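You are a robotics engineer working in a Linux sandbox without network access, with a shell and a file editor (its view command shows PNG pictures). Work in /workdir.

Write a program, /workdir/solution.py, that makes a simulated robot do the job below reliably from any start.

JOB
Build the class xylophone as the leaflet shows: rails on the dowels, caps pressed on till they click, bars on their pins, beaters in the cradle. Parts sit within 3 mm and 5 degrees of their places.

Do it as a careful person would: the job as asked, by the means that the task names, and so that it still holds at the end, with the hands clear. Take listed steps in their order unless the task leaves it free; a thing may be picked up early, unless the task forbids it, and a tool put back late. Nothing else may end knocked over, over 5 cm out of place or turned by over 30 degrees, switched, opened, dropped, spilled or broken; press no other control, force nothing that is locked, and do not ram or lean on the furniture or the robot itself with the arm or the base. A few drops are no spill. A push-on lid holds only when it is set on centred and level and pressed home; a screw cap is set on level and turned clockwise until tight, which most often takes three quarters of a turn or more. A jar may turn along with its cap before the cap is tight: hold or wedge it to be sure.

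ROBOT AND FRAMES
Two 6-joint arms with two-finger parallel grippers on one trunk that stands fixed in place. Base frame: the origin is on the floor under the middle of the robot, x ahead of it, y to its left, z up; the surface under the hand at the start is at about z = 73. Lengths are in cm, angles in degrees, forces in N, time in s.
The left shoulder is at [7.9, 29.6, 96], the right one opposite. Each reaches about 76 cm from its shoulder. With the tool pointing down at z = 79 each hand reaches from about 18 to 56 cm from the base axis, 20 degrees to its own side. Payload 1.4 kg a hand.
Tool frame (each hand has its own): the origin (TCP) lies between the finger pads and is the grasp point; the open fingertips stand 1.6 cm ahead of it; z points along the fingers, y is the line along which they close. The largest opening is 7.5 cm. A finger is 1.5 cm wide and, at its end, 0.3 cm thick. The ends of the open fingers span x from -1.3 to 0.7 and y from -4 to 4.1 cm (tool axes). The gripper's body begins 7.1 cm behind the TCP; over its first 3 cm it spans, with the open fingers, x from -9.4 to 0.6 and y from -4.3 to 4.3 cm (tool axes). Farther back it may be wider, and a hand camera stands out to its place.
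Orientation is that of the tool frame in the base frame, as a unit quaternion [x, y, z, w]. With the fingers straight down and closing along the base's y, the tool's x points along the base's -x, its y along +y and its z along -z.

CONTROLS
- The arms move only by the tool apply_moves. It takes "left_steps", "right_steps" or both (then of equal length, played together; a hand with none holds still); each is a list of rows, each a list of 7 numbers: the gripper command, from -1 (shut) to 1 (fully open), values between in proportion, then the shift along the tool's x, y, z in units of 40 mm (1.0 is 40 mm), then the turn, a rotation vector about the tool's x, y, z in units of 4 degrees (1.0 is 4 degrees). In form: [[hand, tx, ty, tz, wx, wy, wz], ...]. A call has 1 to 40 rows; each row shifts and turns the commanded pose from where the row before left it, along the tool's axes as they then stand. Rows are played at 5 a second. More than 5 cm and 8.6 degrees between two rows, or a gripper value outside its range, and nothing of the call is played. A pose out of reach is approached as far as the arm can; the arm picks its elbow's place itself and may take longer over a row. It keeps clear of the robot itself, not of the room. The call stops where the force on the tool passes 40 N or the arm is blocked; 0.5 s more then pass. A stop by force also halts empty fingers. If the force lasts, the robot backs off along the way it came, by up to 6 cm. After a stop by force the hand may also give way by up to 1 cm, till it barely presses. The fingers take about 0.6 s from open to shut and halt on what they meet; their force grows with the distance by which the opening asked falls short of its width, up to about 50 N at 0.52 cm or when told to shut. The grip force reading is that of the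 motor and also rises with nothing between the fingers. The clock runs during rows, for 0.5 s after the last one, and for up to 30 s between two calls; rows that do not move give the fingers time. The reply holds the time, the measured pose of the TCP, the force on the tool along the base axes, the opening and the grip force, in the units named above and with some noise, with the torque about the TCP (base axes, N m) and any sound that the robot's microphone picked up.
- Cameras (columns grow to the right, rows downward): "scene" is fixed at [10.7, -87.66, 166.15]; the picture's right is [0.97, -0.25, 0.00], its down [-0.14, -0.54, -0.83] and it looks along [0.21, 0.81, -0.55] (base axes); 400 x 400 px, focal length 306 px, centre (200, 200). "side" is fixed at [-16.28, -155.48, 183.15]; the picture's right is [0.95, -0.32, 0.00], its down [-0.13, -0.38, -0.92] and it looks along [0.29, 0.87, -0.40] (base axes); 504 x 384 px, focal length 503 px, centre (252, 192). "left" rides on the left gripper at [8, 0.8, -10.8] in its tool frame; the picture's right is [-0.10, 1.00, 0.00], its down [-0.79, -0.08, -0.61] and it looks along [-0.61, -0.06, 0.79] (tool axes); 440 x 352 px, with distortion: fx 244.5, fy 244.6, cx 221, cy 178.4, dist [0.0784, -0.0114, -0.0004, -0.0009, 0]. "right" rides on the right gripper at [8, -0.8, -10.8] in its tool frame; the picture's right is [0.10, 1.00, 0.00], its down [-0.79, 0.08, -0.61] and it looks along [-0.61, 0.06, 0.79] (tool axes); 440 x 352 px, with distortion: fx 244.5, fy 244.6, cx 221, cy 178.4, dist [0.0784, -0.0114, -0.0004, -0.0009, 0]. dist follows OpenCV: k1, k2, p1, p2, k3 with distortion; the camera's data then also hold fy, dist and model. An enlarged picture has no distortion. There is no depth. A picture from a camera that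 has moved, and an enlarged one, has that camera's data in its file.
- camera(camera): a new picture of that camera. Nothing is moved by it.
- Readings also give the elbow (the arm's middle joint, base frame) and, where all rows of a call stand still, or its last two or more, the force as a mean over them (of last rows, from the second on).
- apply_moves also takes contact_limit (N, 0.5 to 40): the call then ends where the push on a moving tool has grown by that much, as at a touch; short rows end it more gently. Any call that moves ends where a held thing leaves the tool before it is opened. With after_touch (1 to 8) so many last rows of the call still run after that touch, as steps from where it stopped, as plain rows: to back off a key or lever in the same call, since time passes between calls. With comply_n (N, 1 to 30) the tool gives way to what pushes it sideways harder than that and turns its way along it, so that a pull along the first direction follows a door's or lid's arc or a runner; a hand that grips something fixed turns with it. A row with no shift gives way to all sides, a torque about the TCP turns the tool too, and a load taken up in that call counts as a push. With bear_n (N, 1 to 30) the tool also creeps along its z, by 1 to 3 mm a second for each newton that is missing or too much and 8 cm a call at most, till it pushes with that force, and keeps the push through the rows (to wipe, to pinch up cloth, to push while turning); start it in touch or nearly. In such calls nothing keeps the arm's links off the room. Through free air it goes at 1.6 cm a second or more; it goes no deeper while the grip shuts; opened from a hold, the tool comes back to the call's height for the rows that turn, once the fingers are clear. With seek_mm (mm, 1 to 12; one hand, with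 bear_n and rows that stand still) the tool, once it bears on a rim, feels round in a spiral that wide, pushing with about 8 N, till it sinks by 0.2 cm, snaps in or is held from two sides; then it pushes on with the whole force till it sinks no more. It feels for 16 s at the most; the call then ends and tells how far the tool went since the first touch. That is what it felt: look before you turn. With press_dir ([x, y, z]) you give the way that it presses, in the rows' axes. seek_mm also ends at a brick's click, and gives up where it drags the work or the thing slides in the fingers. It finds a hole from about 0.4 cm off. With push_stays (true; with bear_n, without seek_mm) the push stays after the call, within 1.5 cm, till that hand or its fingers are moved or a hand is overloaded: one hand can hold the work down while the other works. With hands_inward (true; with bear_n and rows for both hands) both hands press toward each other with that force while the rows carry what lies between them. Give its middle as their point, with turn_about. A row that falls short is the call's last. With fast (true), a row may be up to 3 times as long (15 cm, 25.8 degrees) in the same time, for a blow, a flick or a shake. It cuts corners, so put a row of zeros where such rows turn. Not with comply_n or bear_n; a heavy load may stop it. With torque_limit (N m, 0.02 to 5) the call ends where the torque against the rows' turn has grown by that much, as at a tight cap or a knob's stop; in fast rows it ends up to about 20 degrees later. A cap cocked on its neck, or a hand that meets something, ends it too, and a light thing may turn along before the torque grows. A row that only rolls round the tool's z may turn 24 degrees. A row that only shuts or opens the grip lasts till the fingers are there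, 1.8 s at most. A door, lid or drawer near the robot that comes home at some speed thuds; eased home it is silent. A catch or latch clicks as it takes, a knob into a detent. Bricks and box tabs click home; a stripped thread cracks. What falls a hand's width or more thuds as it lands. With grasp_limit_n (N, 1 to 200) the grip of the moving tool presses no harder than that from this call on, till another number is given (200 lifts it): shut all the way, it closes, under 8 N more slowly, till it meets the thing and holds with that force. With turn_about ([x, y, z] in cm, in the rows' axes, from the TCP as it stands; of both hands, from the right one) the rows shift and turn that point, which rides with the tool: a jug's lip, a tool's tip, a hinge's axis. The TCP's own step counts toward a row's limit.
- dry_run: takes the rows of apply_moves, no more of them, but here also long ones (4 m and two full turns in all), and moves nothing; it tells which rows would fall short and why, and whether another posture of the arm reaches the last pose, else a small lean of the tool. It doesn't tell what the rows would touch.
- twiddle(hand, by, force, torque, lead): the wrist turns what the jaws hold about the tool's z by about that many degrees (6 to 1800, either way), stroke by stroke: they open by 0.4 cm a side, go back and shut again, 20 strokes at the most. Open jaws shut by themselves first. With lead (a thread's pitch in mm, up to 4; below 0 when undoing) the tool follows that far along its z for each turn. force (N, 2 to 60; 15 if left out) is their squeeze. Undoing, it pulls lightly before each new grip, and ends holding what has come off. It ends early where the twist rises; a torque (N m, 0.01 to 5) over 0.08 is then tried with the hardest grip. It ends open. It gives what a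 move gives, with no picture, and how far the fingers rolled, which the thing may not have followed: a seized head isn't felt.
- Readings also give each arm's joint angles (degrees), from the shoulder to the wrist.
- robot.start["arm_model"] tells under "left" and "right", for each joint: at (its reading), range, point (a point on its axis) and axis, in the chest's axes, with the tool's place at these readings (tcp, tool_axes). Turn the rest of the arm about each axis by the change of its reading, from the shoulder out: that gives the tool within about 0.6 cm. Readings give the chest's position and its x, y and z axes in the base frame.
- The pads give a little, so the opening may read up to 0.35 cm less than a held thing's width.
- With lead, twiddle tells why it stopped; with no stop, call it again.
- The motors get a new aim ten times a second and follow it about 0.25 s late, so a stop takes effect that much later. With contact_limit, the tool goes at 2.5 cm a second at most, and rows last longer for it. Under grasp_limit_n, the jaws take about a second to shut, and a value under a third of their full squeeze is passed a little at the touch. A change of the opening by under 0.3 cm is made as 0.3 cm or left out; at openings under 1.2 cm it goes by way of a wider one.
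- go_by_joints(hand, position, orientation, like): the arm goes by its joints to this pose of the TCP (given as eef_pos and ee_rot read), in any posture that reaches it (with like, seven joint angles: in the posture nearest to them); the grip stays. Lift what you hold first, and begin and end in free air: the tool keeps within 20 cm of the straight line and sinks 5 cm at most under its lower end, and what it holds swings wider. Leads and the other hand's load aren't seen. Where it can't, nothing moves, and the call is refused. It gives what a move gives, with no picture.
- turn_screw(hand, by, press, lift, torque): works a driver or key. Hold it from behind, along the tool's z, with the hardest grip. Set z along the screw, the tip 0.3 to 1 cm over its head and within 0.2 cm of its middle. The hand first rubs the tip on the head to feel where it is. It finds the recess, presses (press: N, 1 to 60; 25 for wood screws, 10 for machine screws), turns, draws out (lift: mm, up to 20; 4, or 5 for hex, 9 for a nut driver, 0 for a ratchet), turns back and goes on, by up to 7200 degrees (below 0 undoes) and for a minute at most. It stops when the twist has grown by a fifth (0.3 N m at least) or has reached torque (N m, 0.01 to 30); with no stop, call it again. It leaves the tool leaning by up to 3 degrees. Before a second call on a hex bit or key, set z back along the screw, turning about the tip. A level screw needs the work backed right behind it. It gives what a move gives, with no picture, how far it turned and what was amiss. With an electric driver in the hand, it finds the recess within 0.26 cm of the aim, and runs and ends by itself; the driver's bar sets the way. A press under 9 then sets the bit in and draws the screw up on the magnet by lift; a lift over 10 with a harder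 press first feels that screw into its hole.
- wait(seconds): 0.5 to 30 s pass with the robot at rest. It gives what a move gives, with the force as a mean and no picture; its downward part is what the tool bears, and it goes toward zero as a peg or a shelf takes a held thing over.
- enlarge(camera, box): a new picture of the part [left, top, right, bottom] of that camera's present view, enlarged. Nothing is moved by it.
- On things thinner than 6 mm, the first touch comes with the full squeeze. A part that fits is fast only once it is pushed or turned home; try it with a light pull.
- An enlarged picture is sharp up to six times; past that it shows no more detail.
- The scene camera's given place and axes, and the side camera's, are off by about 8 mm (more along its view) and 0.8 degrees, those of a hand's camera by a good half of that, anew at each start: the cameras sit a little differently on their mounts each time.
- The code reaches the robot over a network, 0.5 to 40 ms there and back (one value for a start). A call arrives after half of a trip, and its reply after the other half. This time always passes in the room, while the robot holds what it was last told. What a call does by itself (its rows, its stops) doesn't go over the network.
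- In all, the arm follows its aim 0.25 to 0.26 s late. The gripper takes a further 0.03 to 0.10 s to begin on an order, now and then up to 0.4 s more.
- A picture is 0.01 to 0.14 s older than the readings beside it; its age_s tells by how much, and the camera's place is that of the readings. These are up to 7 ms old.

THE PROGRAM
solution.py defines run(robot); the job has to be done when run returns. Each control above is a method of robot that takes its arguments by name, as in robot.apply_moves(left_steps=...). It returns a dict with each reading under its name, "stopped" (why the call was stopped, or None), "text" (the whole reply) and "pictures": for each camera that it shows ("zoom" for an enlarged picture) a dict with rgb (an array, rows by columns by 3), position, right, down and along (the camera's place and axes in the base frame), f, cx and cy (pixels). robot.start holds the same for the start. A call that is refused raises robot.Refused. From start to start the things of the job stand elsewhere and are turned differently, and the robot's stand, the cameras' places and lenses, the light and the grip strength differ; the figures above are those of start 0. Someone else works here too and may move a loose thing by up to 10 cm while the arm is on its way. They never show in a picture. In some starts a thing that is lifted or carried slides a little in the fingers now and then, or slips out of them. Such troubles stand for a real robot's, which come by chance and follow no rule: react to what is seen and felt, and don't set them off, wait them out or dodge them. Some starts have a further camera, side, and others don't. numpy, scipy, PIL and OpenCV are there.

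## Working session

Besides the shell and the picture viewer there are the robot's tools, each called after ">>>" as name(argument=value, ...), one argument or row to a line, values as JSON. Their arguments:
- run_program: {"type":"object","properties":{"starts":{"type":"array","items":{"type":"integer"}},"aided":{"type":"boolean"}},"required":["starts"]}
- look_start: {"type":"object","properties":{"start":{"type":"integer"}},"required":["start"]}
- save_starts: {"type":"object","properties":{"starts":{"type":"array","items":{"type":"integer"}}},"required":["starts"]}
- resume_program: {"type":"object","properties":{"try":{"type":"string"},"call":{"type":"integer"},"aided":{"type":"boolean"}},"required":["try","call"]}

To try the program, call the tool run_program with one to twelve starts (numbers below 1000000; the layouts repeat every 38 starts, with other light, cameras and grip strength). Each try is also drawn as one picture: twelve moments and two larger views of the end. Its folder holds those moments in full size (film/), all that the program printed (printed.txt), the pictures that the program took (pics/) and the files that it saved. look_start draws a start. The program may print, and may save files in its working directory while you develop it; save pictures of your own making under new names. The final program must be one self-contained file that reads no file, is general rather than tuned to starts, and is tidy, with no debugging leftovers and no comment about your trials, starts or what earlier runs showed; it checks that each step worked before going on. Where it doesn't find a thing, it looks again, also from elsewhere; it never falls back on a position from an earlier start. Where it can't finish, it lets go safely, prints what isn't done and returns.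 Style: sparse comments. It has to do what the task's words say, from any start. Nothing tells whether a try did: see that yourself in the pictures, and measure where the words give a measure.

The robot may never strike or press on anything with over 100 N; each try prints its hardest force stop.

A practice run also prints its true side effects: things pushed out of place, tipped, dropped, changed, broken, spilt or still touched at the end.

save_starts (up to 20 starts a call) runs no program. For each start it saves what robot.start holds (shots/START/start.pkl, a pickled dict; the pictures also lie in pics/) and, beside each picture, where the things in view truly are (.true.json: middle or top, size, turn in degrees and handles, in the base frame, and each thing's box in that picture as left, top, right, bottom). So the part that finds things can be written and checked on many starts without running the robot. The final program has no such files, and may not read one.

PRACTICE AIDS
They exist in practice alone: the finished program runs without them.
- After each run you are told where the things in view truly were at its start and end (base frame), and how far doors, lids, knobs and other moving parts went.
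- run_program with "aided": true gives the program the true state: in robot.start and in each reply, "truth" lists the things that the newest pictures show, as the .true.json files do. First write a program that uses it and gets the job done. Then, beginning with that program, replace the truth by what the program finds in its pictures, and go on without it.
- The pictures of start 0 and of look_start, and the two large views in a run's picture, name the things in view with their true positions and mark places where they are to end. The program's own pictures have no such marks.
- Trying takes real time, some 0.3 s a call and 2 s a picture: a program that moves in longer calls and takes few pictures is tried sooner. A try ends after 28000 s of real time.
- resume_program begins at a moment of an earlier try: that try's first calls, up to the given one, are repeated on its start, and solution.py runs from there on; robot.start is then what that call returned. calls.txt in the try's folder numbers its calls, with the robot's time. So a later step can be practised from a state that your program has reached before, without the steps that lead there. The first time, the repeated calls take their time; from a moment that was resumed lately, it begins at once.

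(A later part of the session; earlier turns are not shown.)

```bash
cd /workdir; cat src/c_vision.py src/d_arm.py
```

```text
# ---------------------------------------------------------------- matching shapes to pictures

def tone(rgb):
    """Brightness and two colour ratios as logarithms: their steps across an edge don't depend on the light."""
    r, g, b = np.moveaxis(np.log(np.asarray(rgb, np.float32) + 14), -1, 0)
    return np.stack([0.25 * (r + g) + 0.12 * b, r - g, 0.7 * (g - b)], -1)


class Picture:
    def __init__(self, data):
        self.rgb, self.f = data["rgb"], data["f"]
        self.centre = np.array([data["cx"], data["cy"]]) - 0.5
        self.size = np.array(self.rgb.shape[1::-1])
        self.read = pose(data["position"], np.array([data["right"], data["down"], data["along"]]).T)
        self.tones = tone(self.rgb)

    def project(self, P):
        """Pixels of points given in the camera's axes."""
        return self.f * P[..., :2] / np.maximum(P[..., 2:], 1e-3) + self.centre

    def rays(self, uv):
        xy = (uv - self.centre) / self.f
        return unit(np.concatenate([xy, np.ones_like(xy[..., :1])], -1))

    def inside(self, uv, margin=0):
        return ((uv >= margin) & (uv <= self.size - 1 - margin)).all(-1)


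def sample(image, uv):
    uv = uv.astype(np.float32)
    return cv2.remap(image, uv[..., 0], uv[..., 1], cv2.INTER_LINEAR, borderMode=cv2.BORDER_REPLICATE)


def cast(scene, rays):
    """Where rays from the origin first meet the scene, a list of (solids, pose): distances and the solids' numbers."""
    depth, which, k = np.full(len(rays), np.inf), np.full(len(rays), -1), 0
    for solids, T in scene:
        origin, d = inv(T)[:3, 3], rays @ T[:3, :3]
        for s in solids:
            c = s.middle - origin
            near = np.flatnonzero((d @ c) ** 2 > c @ c - s.radius ** 2)
            if len(near):
                slope, height = d[near] @ s.planes[:, :3].T, s.planes[:, :3] @ origin + s.planes[:, 3]
                t = -height / np.where(np.abs(slope) < 1e-9, 1e-9, slope)
                enter = np.where(slope < -1e-9, t, -np.inf).max(1)
                hit = (enter > 0) & (enter < np.where(slope < -1e-9, np.inf, t).min(1)) & (enter < depth[near])
                depth[near[hit]], which[near[hit]] = enter[hit], k
            k += 1
    return depth, which


def outline(pic, group, others, spacing):
    """Visible edge points of the group (poses in the camera's axes), with normals and the tone step expected there.

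    The step is zero on faint edges, which only the shading shows.
    """
    rows = []
    for solids, T in group:
        E = np.vstack([s.edges for s in solids]) @ T[:3, :3].T
        rows.append(E + np.outer([1, 0, 0, 0], T[:3, 3]))
    E = np.vstack(rows)
    facing = np.einsum("nij,nj->ni", E[:, 2:], unit(E[:, 0]))
    sharp = (E[:, 2] * E[:, 3]).sum(1) < 0.5
    crease = sharp & (facing < -0.15).all(1)
    uv = pic.project(E[:, 0])
    keep = (facing < 0).any(1) & (sharp | (facing >= 0).any(1))
    keep &= (E[:, 0, 2] > 2) & pic.inside(uv, 4)
    E, uv, crease = E[keep], uv[keep], crease[keep]
    along = pic.project(E[:, 0] + E[:, 1]) - uv
    length = np.linalg.norm(along, axis=1)
    keep = np.diff(np.floor(np.cumsum(np.minimum(length, spacing)) / spacing), prepend=0) > 0
    P, uv, crease, normal = E[keep, 0], uv[keep], crease[keep], unit(along[keep]) @ [[0, 1], [-1, 0]]
    scene = group + others
    solids = [s for body, _ in scene for s in body]
    depth, which = (a.reshape(2, -1) for a in cast(scene, pic.rays(np.vstack([uv + 0.4 * normal, uv - 0.4 * normal]))))
    depth = np.minimum(depth, 1e3)
    tones = tone([s.rgb for s in solids] + [COLOURS["table"]])
    hand = np.array([s.colour == "hand" for s in solids] + [False])
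    step = tones[which[0]] - tones[which[1]]
    clear = np.linalg.norm(step, axis=1) > 0.3
    keep = (np.abs(depth.min(0) - np.linalg.norm(P, axis=1)) < 0.1 + 3 * P[:, 2] / pic.f) & ~hand[which].any(0)
    keep &= (which < sum(len(body) for body, _ in group)).any(0)
    keep &= clear | (np.abs(depth[0] - depth[1]) > 0.6) | (crease & (which[0] == which[1]))
    return P[keep], normal[keep], (step * clear[:, None])[keep]


def edge_steps(image, uv, normal, reach, stride):
    """The image's change across each edge point, at offsets along its normal."""
    offsets = np.arange(-reach - 1, reach + 2) * stride
    image = cv2.GaussianBlur(image.astype(np.float32), (0, 0), 0.8 * stride)
    line = uv[:, None] + normal[:, None] * offsets[:, None]
    side = normal[:, None] @ [[0, 1], [-1, 0]] * 1.2 * stride
    profile = (sample(image, line - side) + sample(image, line) + sample(image, line + side)) / 3
    return profile[:, 2:] - profile[:, :-2]


def edge_scores(pic, uv, normal, step, reach, stride):
    """How well the picture shows the expected step, at offsets along each normal."""
    seen = edge_steps(pic.tones, uv, normal, reach, stride)
    size, expected = np.linalg.norm(seen, axis=-1), np.linalg.norm(step, axis=1)[:, None]
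    good = np.einsum("nkc,nc->nk", seen, unit(step))
    odd = np.sqrt(np.maximum(size ** 2 - good ** 2, 0))
    return np.where(expected > 0, np.maximum(good - 0.4 * odd, 0) / (0.2 + 0.35 * expected), 0.35 * np.tanh(size / 0.13))


def edge_places(pic, uv, normal, reach, stride):
    """For each offset, where the steepest change of colour next to it lies, to a fraction of a step."""
    size = np.linalg.norm(edge_steps(pic.rgb, uv, normal, reach + 2, stride), axis=-1)
    a, b, c = size[:, :-2], size[:, 1:-1], size[:, 2:]
    exact = np.arange(-reach - 1, reach + 2) + np.clip(0.5 * (a - c) / np.minimum(a - 2 * b + c, -1e-6), -0.6, 0.6)
    best = np.argmax([b[:, :-2], b[:, 1:-1], b[:, 2:]], 0) + np.arange(2 * reach + 1)
    return np.take_along_axis(exact, best, 1)


def lever(pic, P, normal, R, pivot):
    """Pixels along the normals per shift and turn about the pivot; R and pivot as the camera sees them."""
    g = np.c_[normal, -(normal * P[:, :2]).sum(1) / P[:, 2]] * (pic.f / P[:, 2:])
    return np.c_[g @ R, np.cross(P - pivot, g) @ R]


def nearest_edges(scores, places, expected, width):
    """Offset and score of the best peak near the expected offset, all in steps."""
    inner, places = scores[:, 1:-1], places[:, 1:-1]
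    peaks = np.minimum(inner, 0.8) * (inner >= scores[:, :-2]) * (inner > scores[:, 2:])
    best = np.arange(len(peaks)), (peaks / (1 + ((places - expected[:, None]) / width) ** 2)).argmax(1)
    return places[best], peaks[best]


class Match:
    """Moves a group of bodies rigidly about a pivot till its edges lie on those in the pictures.

    shift is the result, as for nudged; info is what the pictures alone tell about it;
    share is the part of the expected edge that was seen, and count the number of points on it.
    """

    def __init__(self, pics, camera, group, others, pivot, cov, carried=()):
        self.pics, self.view, self.group, self.others = pics, inv(camera), group, others
        self.pivot, self.carried = pose(pivot), carried
        self.shift, self.info, self.share, self.count = np.zeros(6), np.zeros((6, 6)), 0.0, 0
        self.cov = cov
        if self.search():
            for reach, stride in ((8, 2), (7, 1), (5, 1)):
                self.refine(reach, stride)

    def moved(self, T):
        return nudged(self.pivot, self.shift) @ inv(self.pivot) @ T

    def edges(self, spacing):
        group = [(s, self.view @ self.moved(T)) for s, T in self.group]
        others = [(s, self.view @ T) for s, T in self.others]
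        others += [(s, self.view @ self.moved(T)) for s, T in self.carried]
        pivot = apply(self.view, self.pivot[:3, 3] + self.shift[:3])
        for pic in self.pics:
            P, normal, step = outline(pic, group, others, spacing)
            if len(P):
                yield pic, P, normal, step, lever(pic, P, normal, self.view[:3, :3], pivot)

    def search(self):
        """Draws shifts from the prior, in narrowing rounds, and keeps the one that most edges agree with."""
        tables, levers, reach = [], [], 30
        for pic, P, normal, step, J in self.edges(7):
            spread = np.sqrt(np.einsum("ni,ij,nj->n", J, self.cov, J))
            stride = np.clip(3 * np.percentile(spread, 80) / reach, 1, 6)
            tables.append(np.minimum(edge_scores(pic, pic.project(P), normal, step, reach, stride), 0.7))
            levers.append(J / stride)
        if sum(map(len, tables)) < 8:
            return False
        thin = slice(None, None, 1 + sum(map(len, tables)) // 400)
        table, J = np.vstack(tables)[thin], np.vstack(levers)[thin]
        rng, root, rows = np.random.default_rng(0), np.linalg.cholesky(self.cov), np.arange(len(table))
        A, draws = (J @ root).astype(np.float32), rng.normal(size=(3000, 6))
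        for size, blur in ((0.35, 3.0), (0.18, 2.0), (0.09, 1.2), (0.04, 0.8), (0, 0.6)):
            soft = ndimage.gaussian_filter1d(ndimage.maximum_filter1d(table, 1 + 2 * int(blur), axis=1), blur, axis=1)
            soft[:, [0, -1]] = 0.05
            at = np.clip(np.rint(draws.astype(np.float32) @ A.T).astype(int) + reach, 0, 2 * reach)
            best = draws[np.argsort(0.002 * (draws ** 2).sum(1) - soft[rows, at].mean(1))[:20]]
            draws = np.vstack([best, np.repeat(best, 50, 0) + size * rng.normal(size=(1000, 6))])
        self.shift = root @ best[0]
        return True

    def refine(self, reach, stride):
        found = list(self.edges(4))
        if not found:
            self.info, self.share, self.count = np.zeros((6, 6)), 0.0, 0
            return
        scores = np.vstack([edge_scores(pic, pic.project(P), n, step, reach, stride) for pic, P, n, step, _ in found])
        places = np.vstack([edge_places(pic, pic.project(P), n, reach, stride) for pic, P, n, *_ in found])
        J = np.vstack([f[4] for f in found]) / stride
        blur = np.concatenate([np.hypot(0.6 * stride, 0.012 * pic.f / P[:, 2]) for pic, P, *_ in found]) / stride
        prior, d = np.linalg.inv(self.cov), np.zeros(6)
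        for width in (4, 3, 2, 1.5, 1.5, 1.2):
            at, score = nearest_edges(scores, places, J @ d, width * blur[:, None] + 1)
            miss = (at - J @ d) / blur
            weight = np.clip(score / 0.4 - 0.25, 0, 1) / (1 + (miss / width) ** 2) ** 2 / blur ** 2 / 4
            self.info = J.T @ (weight[:, None] * J)
            d = np.linalg.solve(self.info + prior, J.T @ (weight * at) - prior @ self.shift)
        self.shift = np.r_[self.shift[:3] + d[:3], rotvec(rot(d[3:]) @ rot(self.shift[3:]))]
        seen = (score > 0.15) & (np.abs(miss) < 2)
        worth = np.where(np.concatenate([f[3].any(1) for f in found]), 1, 0.3)
        self.share, self.count = seen @ worth / worth.sum(), seen @ worth


def render(pic, camera, scene):
    """For each pixel, coarsely, the number of the scene's solid that it shows (-1 for none); and the solids."""
    v, u = np.mgrid[1.5:pic.size[1]:4, 1.5:pic.size[0]:4]
    _, which = cast([(solids, inv(camera) @ T) for solids, T in scene], pic.rays(np.c_[u.ravel(), v.ravel()]))
    which = cv2.resize(which.reshape(u.shape).astype(np.int16), tuple(pic.size), interpolation=cv2.INTER_NEAREST)
    return which, [s for solids, _ in scene for s in solids]


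# ---------------------------------------------------------------- an arm

class Trouble(Exception):
    """A step didn't go as planned."""


class Calibration:
    """What separates an arm's readings from its true pose, learnt from its pictures by a Kalman filter."""

    OFFSET, SAG, BASE, HAND, LOCAL, PLAY = slice(0, 6), slice(6, 10), slice(10, 16), slice(16, 22), slice(22, 28), 28
    BACKLASH, CENTRE, ROUGHNESS = 0.18 * DEG, pose((40, 0, 78)), spread(0.05, 0.12)

    def __init__(self, side):
        self.side, self.x = side, np.zeros(29)
        self.x[self.SAG] = np.array([0.03, 0.08, 0.33, 0.2]) * DEG
        self.P = block_diag(spread(2.5 * DEG, 2.5), np.diag(np.array([0.1, 0.15, 0.3, 0.3]) * DEG) ** 2,
                            spread((3, 3, 0.8), (1, 1, 3)), spread(0.12, 0.5), self.ROUGHNESS, self.BACKLASH ** 2)

    def base(self, x):
        return nudged(self.CENTRE, x[self.BASE]) @ inv(self.CENTRE)

    def tool(self, q, x=None):
        x = self.x if x is None else x
        link = q + x[self.OFFSET]
        link[1:5] += x[self.SAG] * gravity(link)
        link[0] += x[self.PLAY]
        return nudged(self.base(x) @ fk(self.side, link) @ nudged(np.eye(4), x[self.HAND]), x[self.LOCAL])

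    def joints(self, T):
        """The readings at which the tool is truly at T (or a stack of poses), the swing's play left out."""
        x, T = self.x, T.copy()
        T[..., :3, 3] -= x[self.LOCAL][:3]
        T[..., :3, :3] = rot(-x[self.LOCAL][3:]) @ T[..., :3, :3]
        link = ik(self.side, inv(self.base(x)) @ T @ inv(nudged(np.eye(4), x[self.HAND])))
        link[..., 1:5] -= x[self.SAG] * gravity(link)
        return link - x[self.OFFSET]

    def slope(self, q):
        T = self.tool(q)
        return np.array([diff(self.tool(q, self.x + d), T) for d in 1e-4 * np.eye(29)]).T / 1e-4

    def doubt(self, q):
        H = self.slope(q)
        return H @ self.P @ H.T

    def follow(self, before, after):
        """A move takes up the swing's play, and leaves behind what was learnt about that one spot."""
        step, keep, fresh = after - before, np.ones(29), np.zeros((29, 29))
        way = np.linalg.norm(step)
        keep[self.LOCAL] = near = np.exp(-way / 0.3)
        fresh[self.LOCAL, self.LOCAL] = (1 - near ** 2) * self.ROUGHNESS
        keep[self.PLAY] = loose = np.exp(-way / 0.05 - abs(step[0]) / self.BACKLASH)
        fresh[self.PLAY, self.PLAY] = (1 - loose ** 2) * (0.5 * self.BACKLASH) ** 2
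        self.x[self.LOCAL] *= near
        self.x[self.PLAY] = np.clip(self.x[self.PLAY] - step[0], -self.BACKLASH, self.BACKLASH)
        self.P = self.P * np.outer(keep, keep) + fresh

    def learn(self, q, T, info):
        """Takes in that the tool was seen at T."""
        info = np.linalg.solve(np.eye(6) + info @ spread(0.02, 0.05), info)
        start = self.x.copy()
        for _ in range(2):
            H = self.slope(q)
            gain = self.P @ H.T @ np.linalg.solve(np.eye(6) + info @ H @ self.P @ H.T, info)
            self.x = start + gain @ (diff(T, self.tool(q)) + H @ (self.x - start))
        self.P = self.P - gain @ H @ self.P
        self.P = (self.P + self.P.T) / 2


class Arm:
    """Moves one tool to true poses, against the sag, friction and play of its joints."""

    STIFFNESS = np.array([8000, 8000, 8000, 2000, 2000, 2000])
    JERK = np.array([0.1, 0.25, 0.2, 0.25, 0.1, 0.1]) * DEG
    SUBSETS = np.array(list(itertools.product((0, 1), repeat=6)))

    def __init__(self, robot, hand):
        self.robot, self.hand, self.side = robot, hand, 1 if hand == "left" else -1
        self.cal, self.q, self.holds, self.grip = Calibration(self.side), None, None, None
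        self.clicked = False
        self.note(robot.start)
        self.aim, self.opening, self.sense = self.q.copy(), self.gap, np.ones(6)
        self.lags = np.array([[-0.3, -0.62, -0.7, -0.35, -0.3, -0.3], [0.3, 0.7, 0.35, 0.5, 0.3, 0.3]]) * DEG
        self.lens = robot.start["pictures"][hand]
        self.mount = self.eye = inv(fk(self.side, self.q)) @ Picture(self.lens).read
        self.anchor()

    @property
    def T(self):
        return self.cal.tool(self.q)

    def track(self, q, read):
        """Refines joint angles by the tool's pose; both are read coarsely rounded."""
        weight = 1 / np.array([0.008] * 3 + [0.04 * DEG] * 3)
        J = weight[:, None] * jacobian(self.side, q)
        q = q + np.linalg.solve(J.T @ J + np.eye(6) / (0.04 * DEG) ** 2, J.T @ (weight * diff(read, fk(self.side, q))))
        if self.q is not None:
            self.cal.follow(self.q, q)
        self.q = q

    def note(self, reply):
        own = {key.split("_", 1)[1]: value for key, value in reply.items() if key.startswith(self.hand + "_")}
        self.angles = list(own["joint angles"])
        q = (np.delete(self.angles, 2) - (0, 0, 90, 0, 90, 0)) * np.where((0, 1, 1, 1, 0, 0), 1, -self.side) * DEG
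        self.track(q, pose(own["eef_pos"], Rotation.from_quat(own["ee_rot"]).as_matrix()))
        self.gap, self.force = own["finger_gap"], np.array(own.get("mean force", own["ft_force"]))
        self.clicked |= any(sound in reply.get("heard", "") for sound in ("snap", "click"))

    def slack(self, T):
        return slack(self.side, self.cal.joints(T))

    def photo(self, point=None, zoom=1.0):
        """A picture from the hand's camera, enlarged about a point."""
        size = np.array(self.lens["rgb"].shape[1::-1], float)
        middle = half = size / 2
        if point is not None:
            half, seen = half / zoom, apply(inv(self.T @ self.eye), point)
            middle = self.lens["f"] * seen[:2] / max(seen[2], 1) + (self.lens["cx"], self.lens["cy"])
            middle = np.clip(middle, half, size - half)
        box = np.r_[middle - half, middle + half].tolist()
        pic = Picture(self.robot.enlarge(camera=self.hand, box=box)["pictures"]["zoom"])
        self.track(self.q, pic.read @ inv(self.mount))
        return pic

    def play(self, aims, rest=0):
        """Sends joint aims as rows."""
        aims = list(aims) + [aims[-1]] * rest
        hand = float(np.clip(self.opening / 3.75 - 1, -1, 1))
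        while aims:
            rows = []
            while aims and len(rows) < 40:
                D = inv(fk(self.side, self.aim)) @ fk(self.side, aims[0])
                parts = int(max(np.linalg.norm(D[:3, 3]) / 4.5, np.linalg.norm(rotvec(D)) / (8 * DEG))) + 1
                aim = aims.pop(0) if parts == 1 else self.aim + (aims[0] - self.aim) / parts
                D, self.aim = inv(fk(self.side, self.aim)) @ fk(self.side, aim), aim
                rows.append([hand, *(D[:3, 3] / 4).tolist(), *(rotvec(D) / DEG / 4).tolist()])
            reply = self.robot.apply_moves(**{self.hand + "_steps": rows})
            self.note(reply)
            short = [key for key in reply if "out of reach" in key]
            if reply["stopped"] or short:
                self.aim = self.q.copy()
                if "commanded pose is now the measured one" not in reply["text"]:
                    self.anchor()
                raise Trouble(reply["stopped"] or f"the {self.hand} hand fell short at {reply[short[0]]}")

    def anchor(self):
        """Rows only add to the robot's command, so this sets it outright to the present aim."""
        T = fk(self.side, self.aim)
        try:
            self.note(self.robot.go_by_joints(hand=self.hand, position=T[:3, 3].tolist(), like=self.angles,
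                                              orientation=Rotation.from_matrix(T[:3, :3]).as_quat().tolist()))
        except self.robot.Refused:
            pass

    def fingers(self, opening):
        self.opening = opening
        self.play([self.aim], 1)

    def lag(self, sense):
        return np.where(sense > 0, self.lags[1], self.lags[0])

    def run(self, path):
        """Follows true poses, one a row, with each joint's aim ahead by its friction."""
        aims, last = [], self.q
        for q in self.cal.joints(np.array(path)):
            self.sense = np.where(np.abs(q - last) > 0.05 * DEG, np.sign(q - last), self.sense)
            last = q
            aims.append(q + self.lag(self.sense) + np.eye(6)[0] * self.sense[0] * self.cal.BACKLASH)
        self.play(aims, 1)

    def line(self, goal, pace=1.5):
        self.run(straight(self.T, goal, pace) or [goal])

    def rise(self, height):
        self.line(shifted(self.T, Z * height), 0.7)

    def step(self, goal, free=True):
        """One short move. Joints that would have to start by a hair jump instead, so others stand in for them."""
        weight = 1 / np.array([0.03, 0.03, 0.15, 0.35 * DEG, 0.35 * DEG, 0.15 * DEG])
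        J, d = weight[:, None] * jacobian(self.side, self.q), weight * diff(goal, self.T)
        moves = np.linalg.pinv(J * self.SUBSETS[:, None], 1e-6) @ d * self.SUBSETS
        smooth = moves * self.sense > 0.2 * DEG
        noise = np.where(smooth, 0.07 * DEG, self.JERK) * np.linalg.norm(J, axis=0) * self.SUBSETS
        best = np.argmin(((moves @ J.T - d) ** 2 + noise ** 2).sum(1))
        move, active, before = moves[best], self.SUBSETS[best] > 0, self.q
        self.sense = np.where(active, np.sign(move), self.sense)
        move[0] += active[0] * (self.sense[0] * self.cal.BACKLASH + self.cal.x[self.cal.PLAY])
        resting = self.lags.mean(0) + 0.3 * (self.lag(self.sense) - self.lags.mean(0))
        self.play([before + move + np.where(active, self.lag(self.sense), resting)])
        miss = before + move - self.q
        if free:
            for j in np.flatnonzero(active):
                self.lags[int(self.sense[j] > 0), j] += 0.4 * np.clip(miss[j], -0.3 * DEG, 0.3 * DEG)

    def lower(self, goal, pace=0.4, free=True):
        """Goes down to goal in short steps; tells whether nothing was in the way."""
        stuck = 0
        for _ in range(25):
            height = self.T[2, 3] - goal[2, 3]
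            self.step(shifted(goal, Z * height * (1 - 1 / max(round(height / pace), 1))), free)
            left = self.T[2, 3] - goal[2, 3]
            stuck = stuck + 1 if height - left < 0.08 else 0
            if left < 0.15 or stuck > 1 + free:
                return left < 0.3
        return False

    def bear(self, force, spot=None):
        """Aims so far beyond where the tool is (or the spot) that the joints' springs give this force."""
        q = self.q if spot is None else self.cal.joints(spot) - np.eye(6)[0] * self.cal.x[self.cal.PLAY]
        torque = force @ jacobian(self.side, q)[:3]
        aim = q + self.lags.mean(0) + torque / self.STIFFNESS
        self.play([self.aim + (aim - self.aim) * (i + 1) / 3 for i in range(3)], 2)
```

```bash
cd /workdir; cat src/e_kit.py src/f_plan.py
```

```text
# ---------------------------------------------------------------- the parts and where they are

TABLE = 73.0
PITCHES = np.arange(-50, 51, 5) * DEG
PAD = 1.25


def spins(axis, degrees):
    return np.array([pose(R=rot(axis * a * DEG)) for a in degrees])


class Part:
    """A loose part: T is its pose (None while unknown), and place is where it has been fitted.

    pinches lists where the fingers may close on it (middle, axis, cost), and depth how far past they reach.
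    guide is the height over its place at which it meets its pins or dowels; keys are the points that meet them.
    """

    def __init__(self, kind):
        self.kind, self.T, self.place, self.rest = kind, None, None, np.eye(4)
        self.turns, self.rolls = spins(Z, (0, 180)), None
        if kind == "rail":
            self.shape, self.keys = rail_shape(), np.outer((1, -1), X * RAIL_HOLE)
            self.pinches = [(np.array([i * PIN_PITCH, 0, 2.3]), X, cost)
                            for i, cost in ((0, 0.5), (1, 0.1), (-1, 0.1), (2, 0.2), (-2, 0.2))]
            self.width, self.depth, self.guide = PIN_PITCH + 0.38, 0.6, DOWEL_TOP - WALL_TOP
        elif kind == "cap":
            self.shape, self.keys = cap_shape(), np.zeros((1, 3))
            self.turns, self.rolls = spins(Z, range(0, 360, 15)), Z
            self.pinches = [(apply(T, (x, 0, z)), T[:3, 1], cost) for T in self.turns[:12]
                            for x, z, cost in ((0, 0.85, 0), (0.25, 1.25, 1.5), (-0.25, 1.25, 1.5))]
            self.width, self.depth, self.guide = 1.56, 0.55, DOWEL_TOP - WALL_TOP - RAIL_TOP
        elif kind == "beater":
            self.shape, self.keys = beater_shape(), np.outer((1, -1), X * 7.5)
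            self.turns, self.rolls = spins(X, (0, 10, -10, 20, -20)), X
            self.pinches = [(X * x, Y, 0.03 * abs(x - 2)) for x in (2, -1, -4)]
            self.width, self.depth, self.guide = 1.1, 0.62, 1.0
            self.rest = pose(Z * 0.87, rot(-Y * 1.9 * DEG))
        else:
            index = BARS.index(kind)
            self.shape, self.keys = bar_shape(index), np.outer((1, -1), X * 0.553 * bar_length(index) / 2)
            self.pinches = [(np.array([x, 0, 0.55]), Y, 0.25 * abs(x)) for x in (0, 2, -2)]
            self.width, self.depth, self.guide = 2.48, 0.25, PIN_TOP - FELT_TOP
        self.name = kind + " bar" if kind in BARS else kind
        points = np.vstack([s.edges[:, 0] for s in self.shape])
        self.cloud = points[np.unique(np.rint(points / 0.5), axis=0, return_index=True)[1]]

    def upright(self, T=None):
        return self.kind == "beater" or (self.T if T is None else T)[2, 2] > 0.7

    def grips(self, T):
        """Tool poses, in its own axes, that pinch it when it lies at T, and what speaks against each."""
        grips, costs, up = [], [], T[2, :3]
        for (middle, axis, cost), sign in itertools.product(self.pinches, (1, -1)):
            if abs(axis @ up) < 0.3:
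                y = sign * axis
                down = unit((up @ y) * y - up)
                for pitch in PITCHES:
                    z = rot(-y * pitch) @ down
                    pad = middle - down * (0.35 * np.cos(pitch) + 0.6 * abs(np.sin(pitch)) - self.depth)
                    grips.append(pose(pad - PAD * z, np.c_[np.cross(y, z), y, z]))
                    costs.append(cost + 2 * abs(axis @ up))
        return np.array(grips).reshape(-1, 4, 4), np.array(costs)


@functools.lru_cache
def hand_cloud(gap):
    """Points on the fingers, the gripper's body and its camera, in the tool's axes."""
    points = []
    for back in np.r_[0:3:0.3, 3:9:0.7]:
        far, thick = -0.65 - 0.75 * back, max(0.3 + 0.18 * back, 0.46 * back - 0.5)
        for share in np.linspace(0, 1, 5 + int(1.5 * back)):
            x = 0.6 + share * (far - 0.6)
            points += [(x, side * (gap / 2 + y), 1.6 - back) for side in (1, -1) for y in (0, thick * (1 - 0.7 * share))]
    body = itertools.product(np.linspace(-9.4, 1, 8), np.linspace(-5, 5, 7), (-7, -11, -16))
    camera = np.array([p for p in itertools.product((-2.4, -0.8, 0.8, 2.4), (-3, -1.5, 0, 1.5, 3), (0.3, -2.6))])
    return np.vstack([points, list(body), camera @ rot(-Y * 38 * DEG).T + (8, 0, -10.8)])


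def clearance(points, scene, enough=3.0):
    """About how far the points stay from the scene's solids."""
    for solids, T in scene:
        local = apply(inv(T), points)
        low, high = local.min(0), local.max(0)
        for s in solids:
            if (s.low < high + enough).all() and (s.high > low - enough).all():
                near = local[((local > s.low - enough) & (local < s.high + enough)).all(1)]
                if len(near):
                    enough = min(enough, (near @ s.planes[:, :3].T + s.planes[:, 3]).max(1).min())
    return enough


class Kit:
    """The box on its board (T), and the parts."""

    def __init__(self):
        self.T, self.box, self.board = None, box_shape(), board_shape()
        self.parts = [Part(kind) for kind in ("rail",) * 2 + ("cap",) * 4 + BARS + ("beater",) * 2]
        leaflet = [(x + lean * z, y, z) for x, lean in ((14.5, 0.36), (40, 0)) for y in (-23, 23) for z in (-1.2, 32)]
        self.around = [block((-60, 60), (-90, 90), (-5, -BOARD_THICKNESS), "table"), Solid(leaflet, "table")]

    def steps(self):
        """The leaflet's steps, in order: the kind of part and its place in the box's axes."""
        for a, b in (DOWELS[:2], DOWELS[2:]):
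            yield "rail", flat((a[0] + b[0]) / 2, 0, WALL_TOP, np.arctan2(a[1] - b[1], a[0] - b[0]))
        for x, y in DOWELS:
            yield "cap", flat(x, y, WALL_TOP + RAIL_TOP)
        for i, colour in enumerate(BARS):
            yield colour, flat(MIDDLE, (3.5 - i) * BAR_PITCH, WALL_TOP + FELT_TOP)
        for x in NOTCHES:
            yield "beater", flat(x, 0, CRADLE_AXIS, -90 * DEG)

    def fixed(self, but=None):
        fitted = [(p.shape, p.T) for p in self.parts if p.place is not None and p is not but]
        return [(self.box + self.board, self.T)] + fitted

    def loose(self, *but):
        return [(p.shape, p.T) for p in self.parts if p.T is not None and p.place is None and p not in but]

    def obstacles(self, but=None):
        return self.fixed(but) + self.loose(but) + [(self.around, self.T)]

    def spots(self, part, rest):
        """Poses at which the part, resting like this, can be set down: on the bare board, or a rail across the box."""
        grid = itertools.product(np.arange(-17, 8, 3), np.arange(-33, 34, 3), np.arange(-180, 180, 30) * DEG)
        spots = np.array([flat(x, y, 0, yaw) for x, y, yaw in grid]) @ rest
        points = np.einsum("nij,kj->nki", spots[:, :2, :3], part.cloud[::3]) + spots[:, None, :2, 3]
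        edge = 0.8 if part.kind == "rail" else 2.0
        free = (np.abs(points - (-4.3, 0)) < (16.5 - edge, 38 - edge)).all((1, 2))
        free &= (np.abs(points) > (12.3, 18.3)).any(2).all(1)
        spots, points = spots[free], points[free]
        others = [apply(inv(self.T) @ p.T, p.cloud)[:, :2] for p in self.parts if p.T is not None and p is not part]
        spots = spots[cKDTree(np.vstack(others)).query(points, distance_upper_bound=2)[0].min(1) > 1.5]
        if part.kind == "rail":
            spots = np.vstack([spots, flat(MIDDLE, 0, WALL_TOP, 90 * DEG) @ part.turns])
        return self.T @ spots


# ---------------------------------------------------------------- choosing arms, grips and ways

Move = namedtuple("Move", "cost arm grip opening target")
HOVER = 4.5


def effort(arm, T):
    """How awkward these tool poses are for the arm, with the lift above them; infinite out of reach."""
    above = T.copy()
    above[..., 2, 3] += HOVER
    slack = np.minimum(arm.slack(T), arm.slack(above))
    lean = np.arccos(np.clip(-T[..., 2, 2], -1, 1))
    cost = (lean / (33 * DEG)) ** 3 + 1.5 * np.clip(1 - slack / (15 * DEG), 0, 1) ** 2 + 0.6 * np.abs(T[..., 2, 0] + 0.2)
    return np.where((slack > 1.5 * DEG) & (lean < 52 * DEG), cost, np.inf)


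def fits(kit, part, T, opening):
    """Whether the hand, opened that far, can come straight down to T."""
    points, scene = apply(T, hand_cloud(opening)), kit.obstacles(part)
    tips = points[:, 2] < T[2, 3] + 1.5
    return (clearance(points[~tips], scene, 0.6) >= 0.6
            and clearance(np.vstack([points[tips] + Z * h for h in (0, 1, 2, 3)]), scene, 0.1) >= 0.1)


def best_move(kit, arms, part, T, targets, openings, shunned=()):
    """The easiest way to take the part from T to one of the targets in one grip, or None.

    openings remembers, for each grip at T, how far the fingers have room to open.
    """
    grips, costs = part.grips(T)
    if not len(grips):
        return None
    table = np.array([costs + effort(arm, T @ grips) + effort(arm, targets[:, None] @ grips) for arm in arms])
    for arm, grip in shunned:
        table[arms.index(arm)] += 0.5 * np.exp(-((grips - grip) ** 2).sum((1, 2)) / 0.1)
    best, table = table.argmin(1), table.min(1)
    for k in np.argsort(table, None)[:min(np.isfinite(table).sum(), 300)]:
        a, g = np.unravel_index(k, table.shape)
        target = targets[best[a, g]]
        if g not in openings:
            widths = (part.width + spare for spare in (1.5, 1.0, 0.6) if part.kind != "rail" or spare < 1.2)
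            openings[g] = next((w for w in widths if fits(kit, part, T @ grips[g], w + 0.15)), None)
        if openings[g] and fits(kit, part, target @ grips[g], part.width):
            return Move(table[a, g], arms[a], grips[g], openings[g], target)
    return None


def reach_costs(arms, part, T, spots, others):
    """For each spot, the least effort of one grip (as for a part lying at T) that serves it and one of the others."""
    grips, costs = part.grips(T)
    best = np.full(len(spots), np.inf)
    for arm in arms:
        fixed = costs + effort(arm, others[:, None] @ grips).min(0, initial=np.inf)
        useful = np.argsort(fixed)[:min(np.isfinite(fixed).sum(), 80)]
        best = np.minimum(best, (fixed[useful] + effort(arm, spots[:, None] @ grips[useful])).min(1, initial=np.inf))
    return best


def plan(kit, arms, part, targets, shunned=()):
    """The next move that brings the part to one of the targets: at once, or by way of a spot on the board."""
    openings = {}
    best = best_move(kit, arms, part, part.T, targets, openings, shunned)
    if best and best.cost < 4.5:
        return best
    spots = kit.spots(part, part.rest)
    if not len(spots):
        return best
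    ranks = reach_costs(arms, part, part.T, spots, part.T[None]) + reach_costs(arms, part, spots[0], spots, targets)
    ranks += 0.01 * np.linalg.norm(spots[:, :3, 3] - part.T[:3, 3], axis=1)
    for k in np.argsort(ranks)[:min(np.isfinite(ranks).sum(), 12)]:
        if best and ranks[k] + 2 >= best.cost:
            break
        first = best_move(kit, arms, part, part.T, spots[k][None], openings, shunned)
        second = first and best_move(kit, arms, part, spots[k], targets, {})
        if second and (not best or first.cost + second.cost + 2 < best.cost):
            best = first._replace(cost=first.cost + second.cost + 2)
    return best


def raised(arm, T, height):
    """T lifted toward that height, as far as the arm reaches."""
    lifts = np.array([shifted(T, Z * h) for h in np.linspace(0, max(height - T[2, 3], 0), 12)])
    return lifts[np.cumprod(arm.slack(lifts[1:]) > min(arm.slack(T), 1 * DEG)).sum()]


def route(kit, arm, goal):
    """Tool poses from here to the goal: up, across as low as is safe, and down."""
    start, part = arm.T, arm.holds
    cloud, scene = hand_cloud(max(arm.gap, arm.opening))[::3], kit.obstacles(part)
    if part:
        cloud = np.vstack([cloud, apply(inv(arm.grip), part.cloud)])
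    least = min(arm.slack(start), arm.slack(goal), 1 * DEG) - 0.5 * DEG
    for height in np.arange(min(start[2, 3], goal[2, 3]), 104, 1.5):
        a, b = raised(arm, start, height), raised(arm, goal, height)
        qa, qb = arm.cal.joints(np.array([a, b]))
        length = np.linalg.norm(b[:3, 3] - a[:3, 3])
        rows = max(length / 3.5, np.abs(qb - qa).max() / (6.5 * DEG)) / (0.6 if part else 1)
        shares = np.linspace(0, 1, int(rows) + 2)
        arc = np.array([arm.cal.tool(q) for q in qa + np.outer(shares, qb - qa)])
        chord = a[:3, 3] + np.outer(shares, b[:3, 3] - a[:3, 3])
        hump = np.minimum(a[2, 3] + 0.6 * length * shares, b[2, 3] + 0.6 * length * (1 - shares))
        chord[:, 2] = np.maximum(chord[:, 2], np.minimum(hump, height))
        for bulge in ((0, 0, 0), (1, 1, 0), (1, 1, 1)):
            across = arc.copy()
            across[:, :3, 3] = chord + bulge * (arc[:, :3, 3] - chord)
            if arm.slack(across).min() > least:
                points = np.vstack([apply(T, cloud) for T in across])
                if points[:, 2].min() > kit.T[2, 3] + 2.6 and clearance(points, scene, 1.3) >= 1.3:
                    return straight(start, a) + list(across) + straight(b, goal)
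    raise Trouble("no free way for the arm")
```

```bash
cd /workdir; cat src/g_eyes.py src/h_job.py
```

```text
# ---------------------------------------------------------------- looking

class Eyes:
    """Keeps the arms' calibrations and the parts' poses up to date from the hands' cameras."""

    def __init__(self, kit):
        self.kit = kit

    def hand(self, arm, T, held=True):
        scene = [(hand_shade(round(arm.gap, 1)), T)]
        return scene + [(arm.holds.shape, T @ inv(arm.grip))] if held and arm.holds else scene

    def find_camera(self, arm):
        """Finds how the camera sits on the hand, from the open fingertips in its picture."""
        gap, here = round(arm.gap, 1), np.eye(4)
        pic = arm.photo(apply(arm.T, Z * 0.5), 2.4)
        match = Match([pic], arm.mount, [(fingertips(gap), here)], [], arm.mount[:3, 3], spread(0.45, 0.4),
                      [(hand_shade(gap, False), here)])
        return match.share, inv(match.moved(here)) @ arm.mount

    def find_box(self, arm, pic):
        """Roughly where this arm's readings put the box, from the brown in a view from above; None if not seen."""
        camera = arm.T @ arm.eye
        x, y = np.mgrid[10:90:0.5, -60:60:0.5]
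        P = apply(inv(camera), np.dstack([x, y, np.full_like(x, TABLE + 3.5)]))
        uv, free = pic.project(P), render(pic, camera, self.hand(arm, arm.T))[0] < 0
        seen = pic.inside(uv) & (P[..., 2] > 5) & (sample(ndimage.minimum_filter(free, 15).astype(np.float32), uv) > 0.5)
        light, red, yellow = np.moveaxis(sample(pic.tones, uv), -1, 0)
        bright = seen & (light >= np.percentile(light[seen], 70))
        light, red, yellow = (a - np.median(a[bright]) for a in (light, red, yellow))
        brown = (light < -0.3) & (red > 0.12) & (red < 0.75) & (yellow > 0)
        evidence = np.where(brown, 1, np.where(light < -0.3, -0.3, -1)).astype(np.float32) * seen
        best, grid = (150, None), np.dstack([*np.mgrid[-22:22.1:0.5, -22:22.1:0.5], np.zeros((89, 89))])
        for yaw in np.arange(-30, 31, 5) * DEG:
            outside = (np.abs(grid @ rot(Z * yaw))[..., :2] - (10.8, 16.75)).max(-1)
            kernel = np.where(outside < 0, 1, -0.7 * (outside < 2.5)).astype(np.float32)
            score = cv2.filter2D(evidence, -1, kernel, borderType=cv2.BORDER_CONSTANT) / 4 - 60 * abs(yaw)
            k = np.unravel_index(score.argmax(), score.shape)
            if score[k] > best[0]:
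                best = score[k], flat(x[k], y[k], TABLE + BOARD_THICKNESS, yaw)
        self.dbg = evidence, best[0]
        return best[1]

    def find_arm(self, arm, pics):
        """Finds where the tool truly is, from the box, the board and the fitted parts in its pictures.

        The farther that is from where it should be, the more edges have to speak for it.
        """
        for extra in (spread(0.08, 0.2), spread(0.6, 2)):
            T, cov = arm.T, 2 * arm.cal.doubt(arm.q) + extra
            for _ in range(3):
                match = Match(pics, T @ arm.eye, self.kit.fixed(), self.hand(arm, T), T[:3, 3], cov,
                              self.kit.loose(arm.holds))
                T, cov = inv(match.moved(np.eye(4))) @ T, spread(0.3, 1)
                if np.linalg.norm(match.shift * (1, 1, 1, 20, 20, 20)) < 0.6 or match.count < 80:
                    break
            d, prior = diff(T, arm.T), arm.cal.doubt(arm.q) + spread(0.08, 0.2)
            surprise = d @ np.linalg.solve(np.eye(6) + match.info @ prior, match.info @ d)
            if match.share > 0.5 and match.count > min(25 + 4 * surprise, 130):
                arm.cal.learn(arm.q, T, match.info)
                return True
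        return False

    def look(self, arm, point=None, zoom=2.5):
        pics = [arm.photo()] + ([] if point is None else [arm.photo(point, zoom)])
        self.find_arm(arm, pics)
        return pics

    def match(self, arm, pics, part, T, cov):
        """The part's pose near T that suits the pictures best, and the share of its outline seen there."""
        others = self.kit.fixed(part) + self.kit.loose(part, arm.holds) + self.hand(arm, arm.T, part is not arm.holds)
        match = Match(pics, arm.T @ arm.eye, [(part.shape, T)], others, apply(T, part.pinches[0][0]), cov)
        if part.rolls is not None:
            axis = T[:3, :3] @ part.rolls
            match.shift[3:] -= (match.shift[3:] @ axis) * axis
        return match.moved(T), match.share * (match.count >= 10)

    def either(self, arm, pics, part, T, likely, possible):
        """Matches with the likely spread, and with the wider one if that leaves doubt."""
        found, share = self.match(arm, pics, part, T, likely)
        if share < 0.8:
            other, _ = self.match(arm, pics, part, T, possible)
            other, better = self.match(arm, pics, part, other, 0.2 * possible)
            if better > share + 0.1:
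                return other, better
        return found, share

    def see_lying(self, arm, part, zoom=2.5):
        """Looks at a part where it is thought to lie; tells whether it is there."""
        pics = self.look(arm, part.T[:3, 3], zoom)
        T, share = self.either(arm, pics, part, part.T, spread((0.3, 0.3, 0.08), (0.5, 0.5, 3)), spread((1, 1, 0.4), 6))
        if share > 0.55:
            part.T = T
        return share > 0.55

    def see_held(self, arm, target):
        """Looks at how the part sits between the fingers, and at its target; tells whether it is held."""
        part, point = arm.holds, apply(arm.T, Z * PAD)
        if part.kind == "rail":
            point = min(apply(target, part.keys + Z * 2), key=lambda key: np.linalg.norm(key - point))
        pics = self.look(arm, point)
        axes = block_diag(arm.T[:3, :3], arm.T[:3, :3])
        likely, possible = spread((0.08, 0.06, 0.08), (0.7, 1.2, 0.7)), spread((0.6, 0.1, 0.6), (2, 12, 2))
        T, share = self.either(arm, pics, part, arm.T @ inv(arm.grip), axes @ likely @ axes.T, axes @ possible @ axes.T)
        if share > 0.5:
            arm.grip = inv(T) @ arm.T
        return share > 0.5


# ---------------------------------------------------------------- the job

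class Job:
    def __init__(self, robot):
        self.kit = Kit()
        self.eyes = Eyes(self.kit)
        self.arms = [Arm(robot, "left"), Arm(robot, "right")]

    def park(self, arm):
        home = tool((26, 47 * arm.side, 95), 40 * DEG * arm.side, 10 * DEG)
        if np.linalg.norm(arm.T[:3, 3] - home[:3, 3]) > 5:
            arm.run(route(self.kit, arm, home))

    def travel(self, arm, goal):
        self.park(self.arms[arm is self.arms[0]])
        arm.run(route(self.kit, arm, goal))
        arm.anchor()

    def pick(self, part, move):
        arm, before = move.arm, part.T
        arm.fingers(move.opening)
        self.travel(arm, shifted(part.T @ move.grip, Z * HOVER))
        if not self.eyes.see_lying(arm, part):
            raise Trouble(f"the {part.name} isn't where it was")
        if np.linalg.norm(diff(part.T, before) * (1, 1, 1, 10, 10, 10)) > 1.5:
            raise Trouble(f"the {part.name} has moved")
        arm.line(shifted(part.T @ move.grip, Z * 1.6), 0.7)
        if not arm.lower(part.T @ move.grip):
            raise Trouble(f"the fingers don't get down around the {part.name}")
        if not self.eyes.see_lying(arm, part):
            raise Trouble(f"the {part.name} isn't between the fingers")
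        grip = inv(part.T) @ arm.T
        middle = move.grip[:3, 3] + PAD * move.grip[:3, 2]
        grip = grip @ pose(Y * apply(inv(grip), middle)[1])
        arm.fingers(0)
        if not part.width - 0.45 < arm.gap < part.width + 0.2:
            raise Trouble(f"the fingers didn't close on the {part.name}")
        arm.holds, arm.grip = part, grip
        arm.rise(2.5)

    def offset(self, arm, target):
        """How far the held part's keys are from theirs at the target."""
        return apply(arm.T @ inv(arm.grip), arm.holds.keys) - apply(target, arm.holds.keys)

    def check_hold(self, arm, target):
        if not self.eyes.see_held(arm, target):
            raise Trouble(f"the {arm.holds.name} isn't seen between the fingers")

    def sink(self, arm, target, guide):
        """Lets the held part down onto its pins or dowels and leans on it lightly; tells whether it slid over them."""
        def height():
            return self.offset(arm, target)[:, 2].mean()

        arm.lower(shifted(target @ arm.grip, Z * (guide - 0.5)), free=False)
        for force in (3, 6):
            if height() > guide - 0.4:
                arm.bear(-Z * force)
        return height() < guide - 0.4

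    def lower_onto(self, arm, target):
        """Brings the held part down over its pins or dowels, as far as it goes freely."""
        guide = arm.holds.guide
        self.check_hold(arm, target)
        for aside in [(0, 0, 0)] * 3 + [rot(Z * a * DEG) @ X * 0.15 for a in (0, 180, 90, 270)]:
            aim = shifted(target, aside)
            arm.lower(shifted(aim @ arm.grip, Z * (guide + 0.6)))
            self.check_hold(arm, target)
            if self.sink(arm, aim, guide):
                arm.lower(target @ arm.grip, free=False)
                self.check_hold(arm, target)
                miss = np.abs(self.offset(arm, target))
                if miss[:, :2].max() < 0.45 and miss[:, 2].max() < 0.8:
                    return
            arm.line(shifted(arm.T, Z * (guide + 1.5 - self.offset(arm, target)[:, 2].min())), 0.5)
        raise Trouble(f"the {arm.holds.name} doesn't go on")

    def press(self, arm):
        """Presses down harder and harder till it clicks."""
        arm.clicked = False
        try:
            for force in (10, 16, 21, 25, 29, 33, 37):
                if not arm.clicked:
                    arm.bear(-Z * force)
        except Trouble:
            pass
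        arm.bear(-Z * 0)
        return arm.clicked

    def put(self, arm, target, final):
        part = arm.holds
        guide = part.guide if final else 0
        self.travel(arm, shifted(target @ arm.grip, Z * (guide + (2 if final else HOVER))))
        if final:
            self.lower_onto(arm, target)
            if part.kind == "cap":
                self.press(arm)
        else:
            self.check_hold(arm, target)
            arm.line(shifted(target @ arm.grip, Z * 1.2), 0.7)
            arm.lower(shifted(target @ arm.grip, -Z * 0.1), free=False)
        part.T = target
        arm.fingers(part.width + 0.4)
        arm.holds = None
        arm.rise(3.5)
        if self.eyes.see_lying(arm, part) and final:
            part.place = target

    def fit(self, kind, place):
        parts = [p for p in self.kit.parts if p.kind == kind and p.place is None]
        targets = self.kit.T @ place @ parts[0].turns
        for _ in range(4):
            moves = [(plan(self.kit, self.arms, p, targets), p) for p in parts if p.T is not None]
            move, part = min((m for m in moves if m[0]), key=lambda m: m[0].cost)
            self.pick(part, move)
            self.put(move.arm, move.target, any(np.allclose(move.target, T) for T in targets))
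            if part.place is not None:
                return True
        return False
```

```bash
cd /workdir; cat dev/dbg.py dev/x3.py dev/build.py dev/ed.py
```

```text
import pickle,time,traceback,os
np.set_printoptions(precision=2,suppress=True,linewidth=200)
LOG=open('log.txt','w');STATE=dict(t=0,n=0,calls=0,truth={},last=[]);SAVE=[]
def log(*a):
    print('[%d %.0f]'%(STATE['calls'],STATE['t']),*a,file=LOG,flush=True)
class Spy:
    def __init__(s,r): s.r=r;s.start=r.start;s.Refused=r.Refused;s.take(r.start)
    def take(s,r):
        STATE['t']=r.get('time',STATE['t'])
        if r.get('truth'): STATE['last']=r['truth']
        odd={k:v for k,v in r.items() if not k.startswith(('left_','right_','chest','time','text','pictures','truth','arm_model')) and 'times; it has' not in k and 'joints allow' not in k and 'head pan' not in k and not(k=='stopped' and v is None)}
        if odd: log('   REPLY',odd)
    def __getattr__(s,n):
        f=getattr(s.r,n)
        def g(**k):
            STATE['calls']+=1;r=f(**k);s.take(r);return r
        return g
def d6(d): return '%s %s'%(d[:3],d[3:]/DEG)
def overlay(pic,C,group,others,im=None,col=(0,255,0)):
    im=np.ascontiguousarray(pic.rgb[:,:,::-1]).copy() if im is None else im
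    V=inv(C);P,n,st=outline(pic,[(a,V@T) for a,T in group],[(a,V@T) for a,T in others],5)
    for (u,v),k in zip(pic.project(P),st.any(1)): cv2.circle(im,(int(u*8+.5),int(v*8+.5)),4,col if k else (255,255,0),-1,cv2.LINE_AA,3)
    return im
def tr(part,T):
    """truth minus estimate of the part's middle"""
    lo=np.min([s.low for s in part.shape],0);hi=np.max([s.high for s in part.shape],0);c=apply(T,(lo+hi)/2)
    ts=[t for t in STATE['last'] if part.kind in t['name'].split()]
    if not ts: return ''
    t=min(ts,key=lambda t:np.linalg.norm(np.array(t['centre'])-c))
    return 'truth-est %s yaw %.0f/%.1f tilt %s'%(np.array(t['centre'])-c,t['yaw'],yaw_of(T)/DEG,t['tilt'])
def wrapm(cls,name):
    def deco(f):
        old=getattr(cls,name)
        setattr(cls,name,lambda s,*a,**k:f(old,s,*a,**k))
    return deco
_Match=Match
class Match(_Match):
    def __init__(s,*a):
        _Match.__init__(s,*a);STATE['match']=s
@wrapm(Eyes,'find_arm')
def _(old,s,arm,pics):
    T=arm.T;ok=old(s,arm,pics);m=STATE['match']
    log('  reg',arm.hand[0],'OK' if ok else 'FAIL','%.2f/%d'%(m.share,m.count),d6(diff(arm.T,T)),'sd',np.sqrt(np.diag(arm.cal.doubt(arm.q)))[:3]);STATE['pics']=pics
    if not ok: shot(s,arm,pics,None,None,'regfail')
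    return ok
def shot(s,arm,pics,part,T,tag):
    ims=[]
    for p in pics:
        im=overlay(p,arm.T@arm.eye,s.kit.fixed(part),s.hand(arm,arm.T)+s.kit.loose(arm.holds))
        if part: im=overlay(p,arm.T@arm.eye,[(part.shape,T)],s.kit.fixed(part)+s.kit.loose(part,arm.holds)+s.hand(arm,arm.T,False),im,(255,0,255))
        ims.append(im)
    im=np.hstack(ims);n='%04d_%s'%(STATE['calls'],tag);cv2.putText(im,n,(4,345),0,.5,(0,255,255),1);cv2.imwrite('v'+n+'.jpg',im)
@wrapm(Eyes,'either')
def _(old,s,arm,pics,part,T,*a):
    F,sh=old(s,arm,pics,part,T,*a);tag='held' if arm.holds is part else 'lying'
    log('  see',tag,part.kind,'%.2f/%d'%(sh,STATE['match'].count),d6(diff(F,T)),'box',apply(inv(s.kit.T),F[:3,3]),tr(part,F));shot(s,arm,pics,part,F,tag+'_'+part.kind)
    return F,sh
@wrapm(Arm,'step')
def _(old,s,goal,*a):
    q=s.q;old(s,goal,*a);log('     step z %.2f'%s.T[2,3],d6(diff(s.T,goal)),'F',s.force.round(0),'| aim',(s.aim-q)/DEG,'went',(s.q-q)/DEG)
@wrapm(Arm,'bear')
def _(old,s,f,*a):
    old(s,f,*a);log('     bear',f,s.T[:3,3],'F',s.force,'gap',s.gap,'CLICK' if s.clicked else '')
@wrapm(Arm,'fingers')
def _(old,s,o):
    old(s,o);log('  fingers %.2f -> %.2f'%(o,s.gap))
@wrapm(Job,'pick')
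def _(old,s,part,m):
    T=part.T@m.grip;log('PICK',part.kind,m.arm.hand,'at',part.T[:3,3],'pitch %.0f yaw %.0f cost %.1f open %.1f'%(np.arcsin(-T[2,0])/DEG,np.arctan2(-T[0,1],T[1,1])/DEG,m.cost,m.opening),'to',m.target[:3,3]);return old(s,part,m)
@wrapm(Job,'put')
def _(old,s,arm,T,*a):
    log('PUT',arm.holds.kind,apply(inv(s.kit.T),T[:3,3]),*a);return old(s,arm,T,*a)
JL=open('joints.txt','w')
@wrapm(Arm,'note')
def _(old,s,r):
    q=s.q;old(s,r);h=s.hand+'_'
    if q is not None: JL.write(' '.join('%.5f'%v for v in np.r_[STATE['calls'],s.side,r['time'],s.holds is not None,q,s.aim,s.q,r[h+'ft_force'],r[h+'moment'],r[h+'joint angles'],r[h+'eef_pos'],r[h+'ee_rot']])+'\n');JL.flush()
def adopt(kit,Ts):
    for t in Ts:
        n,c,yaw=t['name'],t['centre'],t['yaw']*DEG
        kind=n.split()[0] if n.endswith('bar') else n.split()[-1]
        if any(p.kind==kind and p.T is not None and np.linalg.norm(p.T[:2,3]-c[:2])<1.5 for p in kit.parts): continue
        p=next((p for p in kit.parts if p.kind==kind and p.T is None),None)
        if p is None: continue
        z=74.2 if t['foot_top_z'][0]>73.6 else 73.
        p.T=flat(c[0]-.85,c[1],c[2]) if kind=='beater' else flat(c[0],c[1],z,yaw+(kind in BARS)*90*DEG)
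def run(robot):
    job=Job(Spy(robot));kit=job.kit;Ts=robot.start['truth'];t0=time.time()
    b=[t for t in Ts if 'beater' in t['name']]
    kit.T=flat(round((b[0]['centre'][0]-.95-3.9)/5)*5+3.9,round(np.mean([t['centre'][1] for t in b])),74.2);adopt(kit,Ts)
    try:
        for a in job.arms:
            job.travel(a,tool([30,kit.T[1,3]+30*a.side,95],0,5*DEG));sh,a.eye=job.eyes.find_camera(a);log('eye',sh,a.eye[:3,3]);job.eyes.look(a);adopt(kit,STATE['last'])
            job.travel(a,tool([32,kit.T[1,3]+10*a.side,92],0,5*DEG));job.eyes.look(a);adopt(kit,STATE['last'])
            job.travel(a,tool([28,kit.T[1,3]+28*a.side,90],0,-10*DEG));job.eyes.look(a);adopt(kit,STATE['last'])
        for kind,place in kit.steps():
            ok=job.fit(kind,place);print(kind,ok,'t=%.0f'%STATE['t'],'real %.0f'%(time.time()-t0))
    except Exception: traceback.print_exc(limit=-3)
import sys,glob
src=''.join(open(f).read() for f in sorted(glob.glob('/workdir/src/*.py')))
for t in sys.argv[1:]: src+='\n\n'+open('/workdir/dev/%s.py'%t).read()
compile(src,'solution.py','exec')
open('/workdir/solution.py','w').write(src);print(len(src.splitlines()),'lines')
def sub(f,a,b,n=1):
    f='/workdir/'+f;s=open(f).read();assert a in s,(f,a);open(f,'w').write(s.replace(a,b) if n==0 else s.replace(a,b,n))
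def between(f,a,b,new):
    f='/workdir/'+f;s=open(f).read();i=s.index(a);j=s.index(b,i) if b else len(s);open(f,'w').write(s[:i]+new+s[j:])
```

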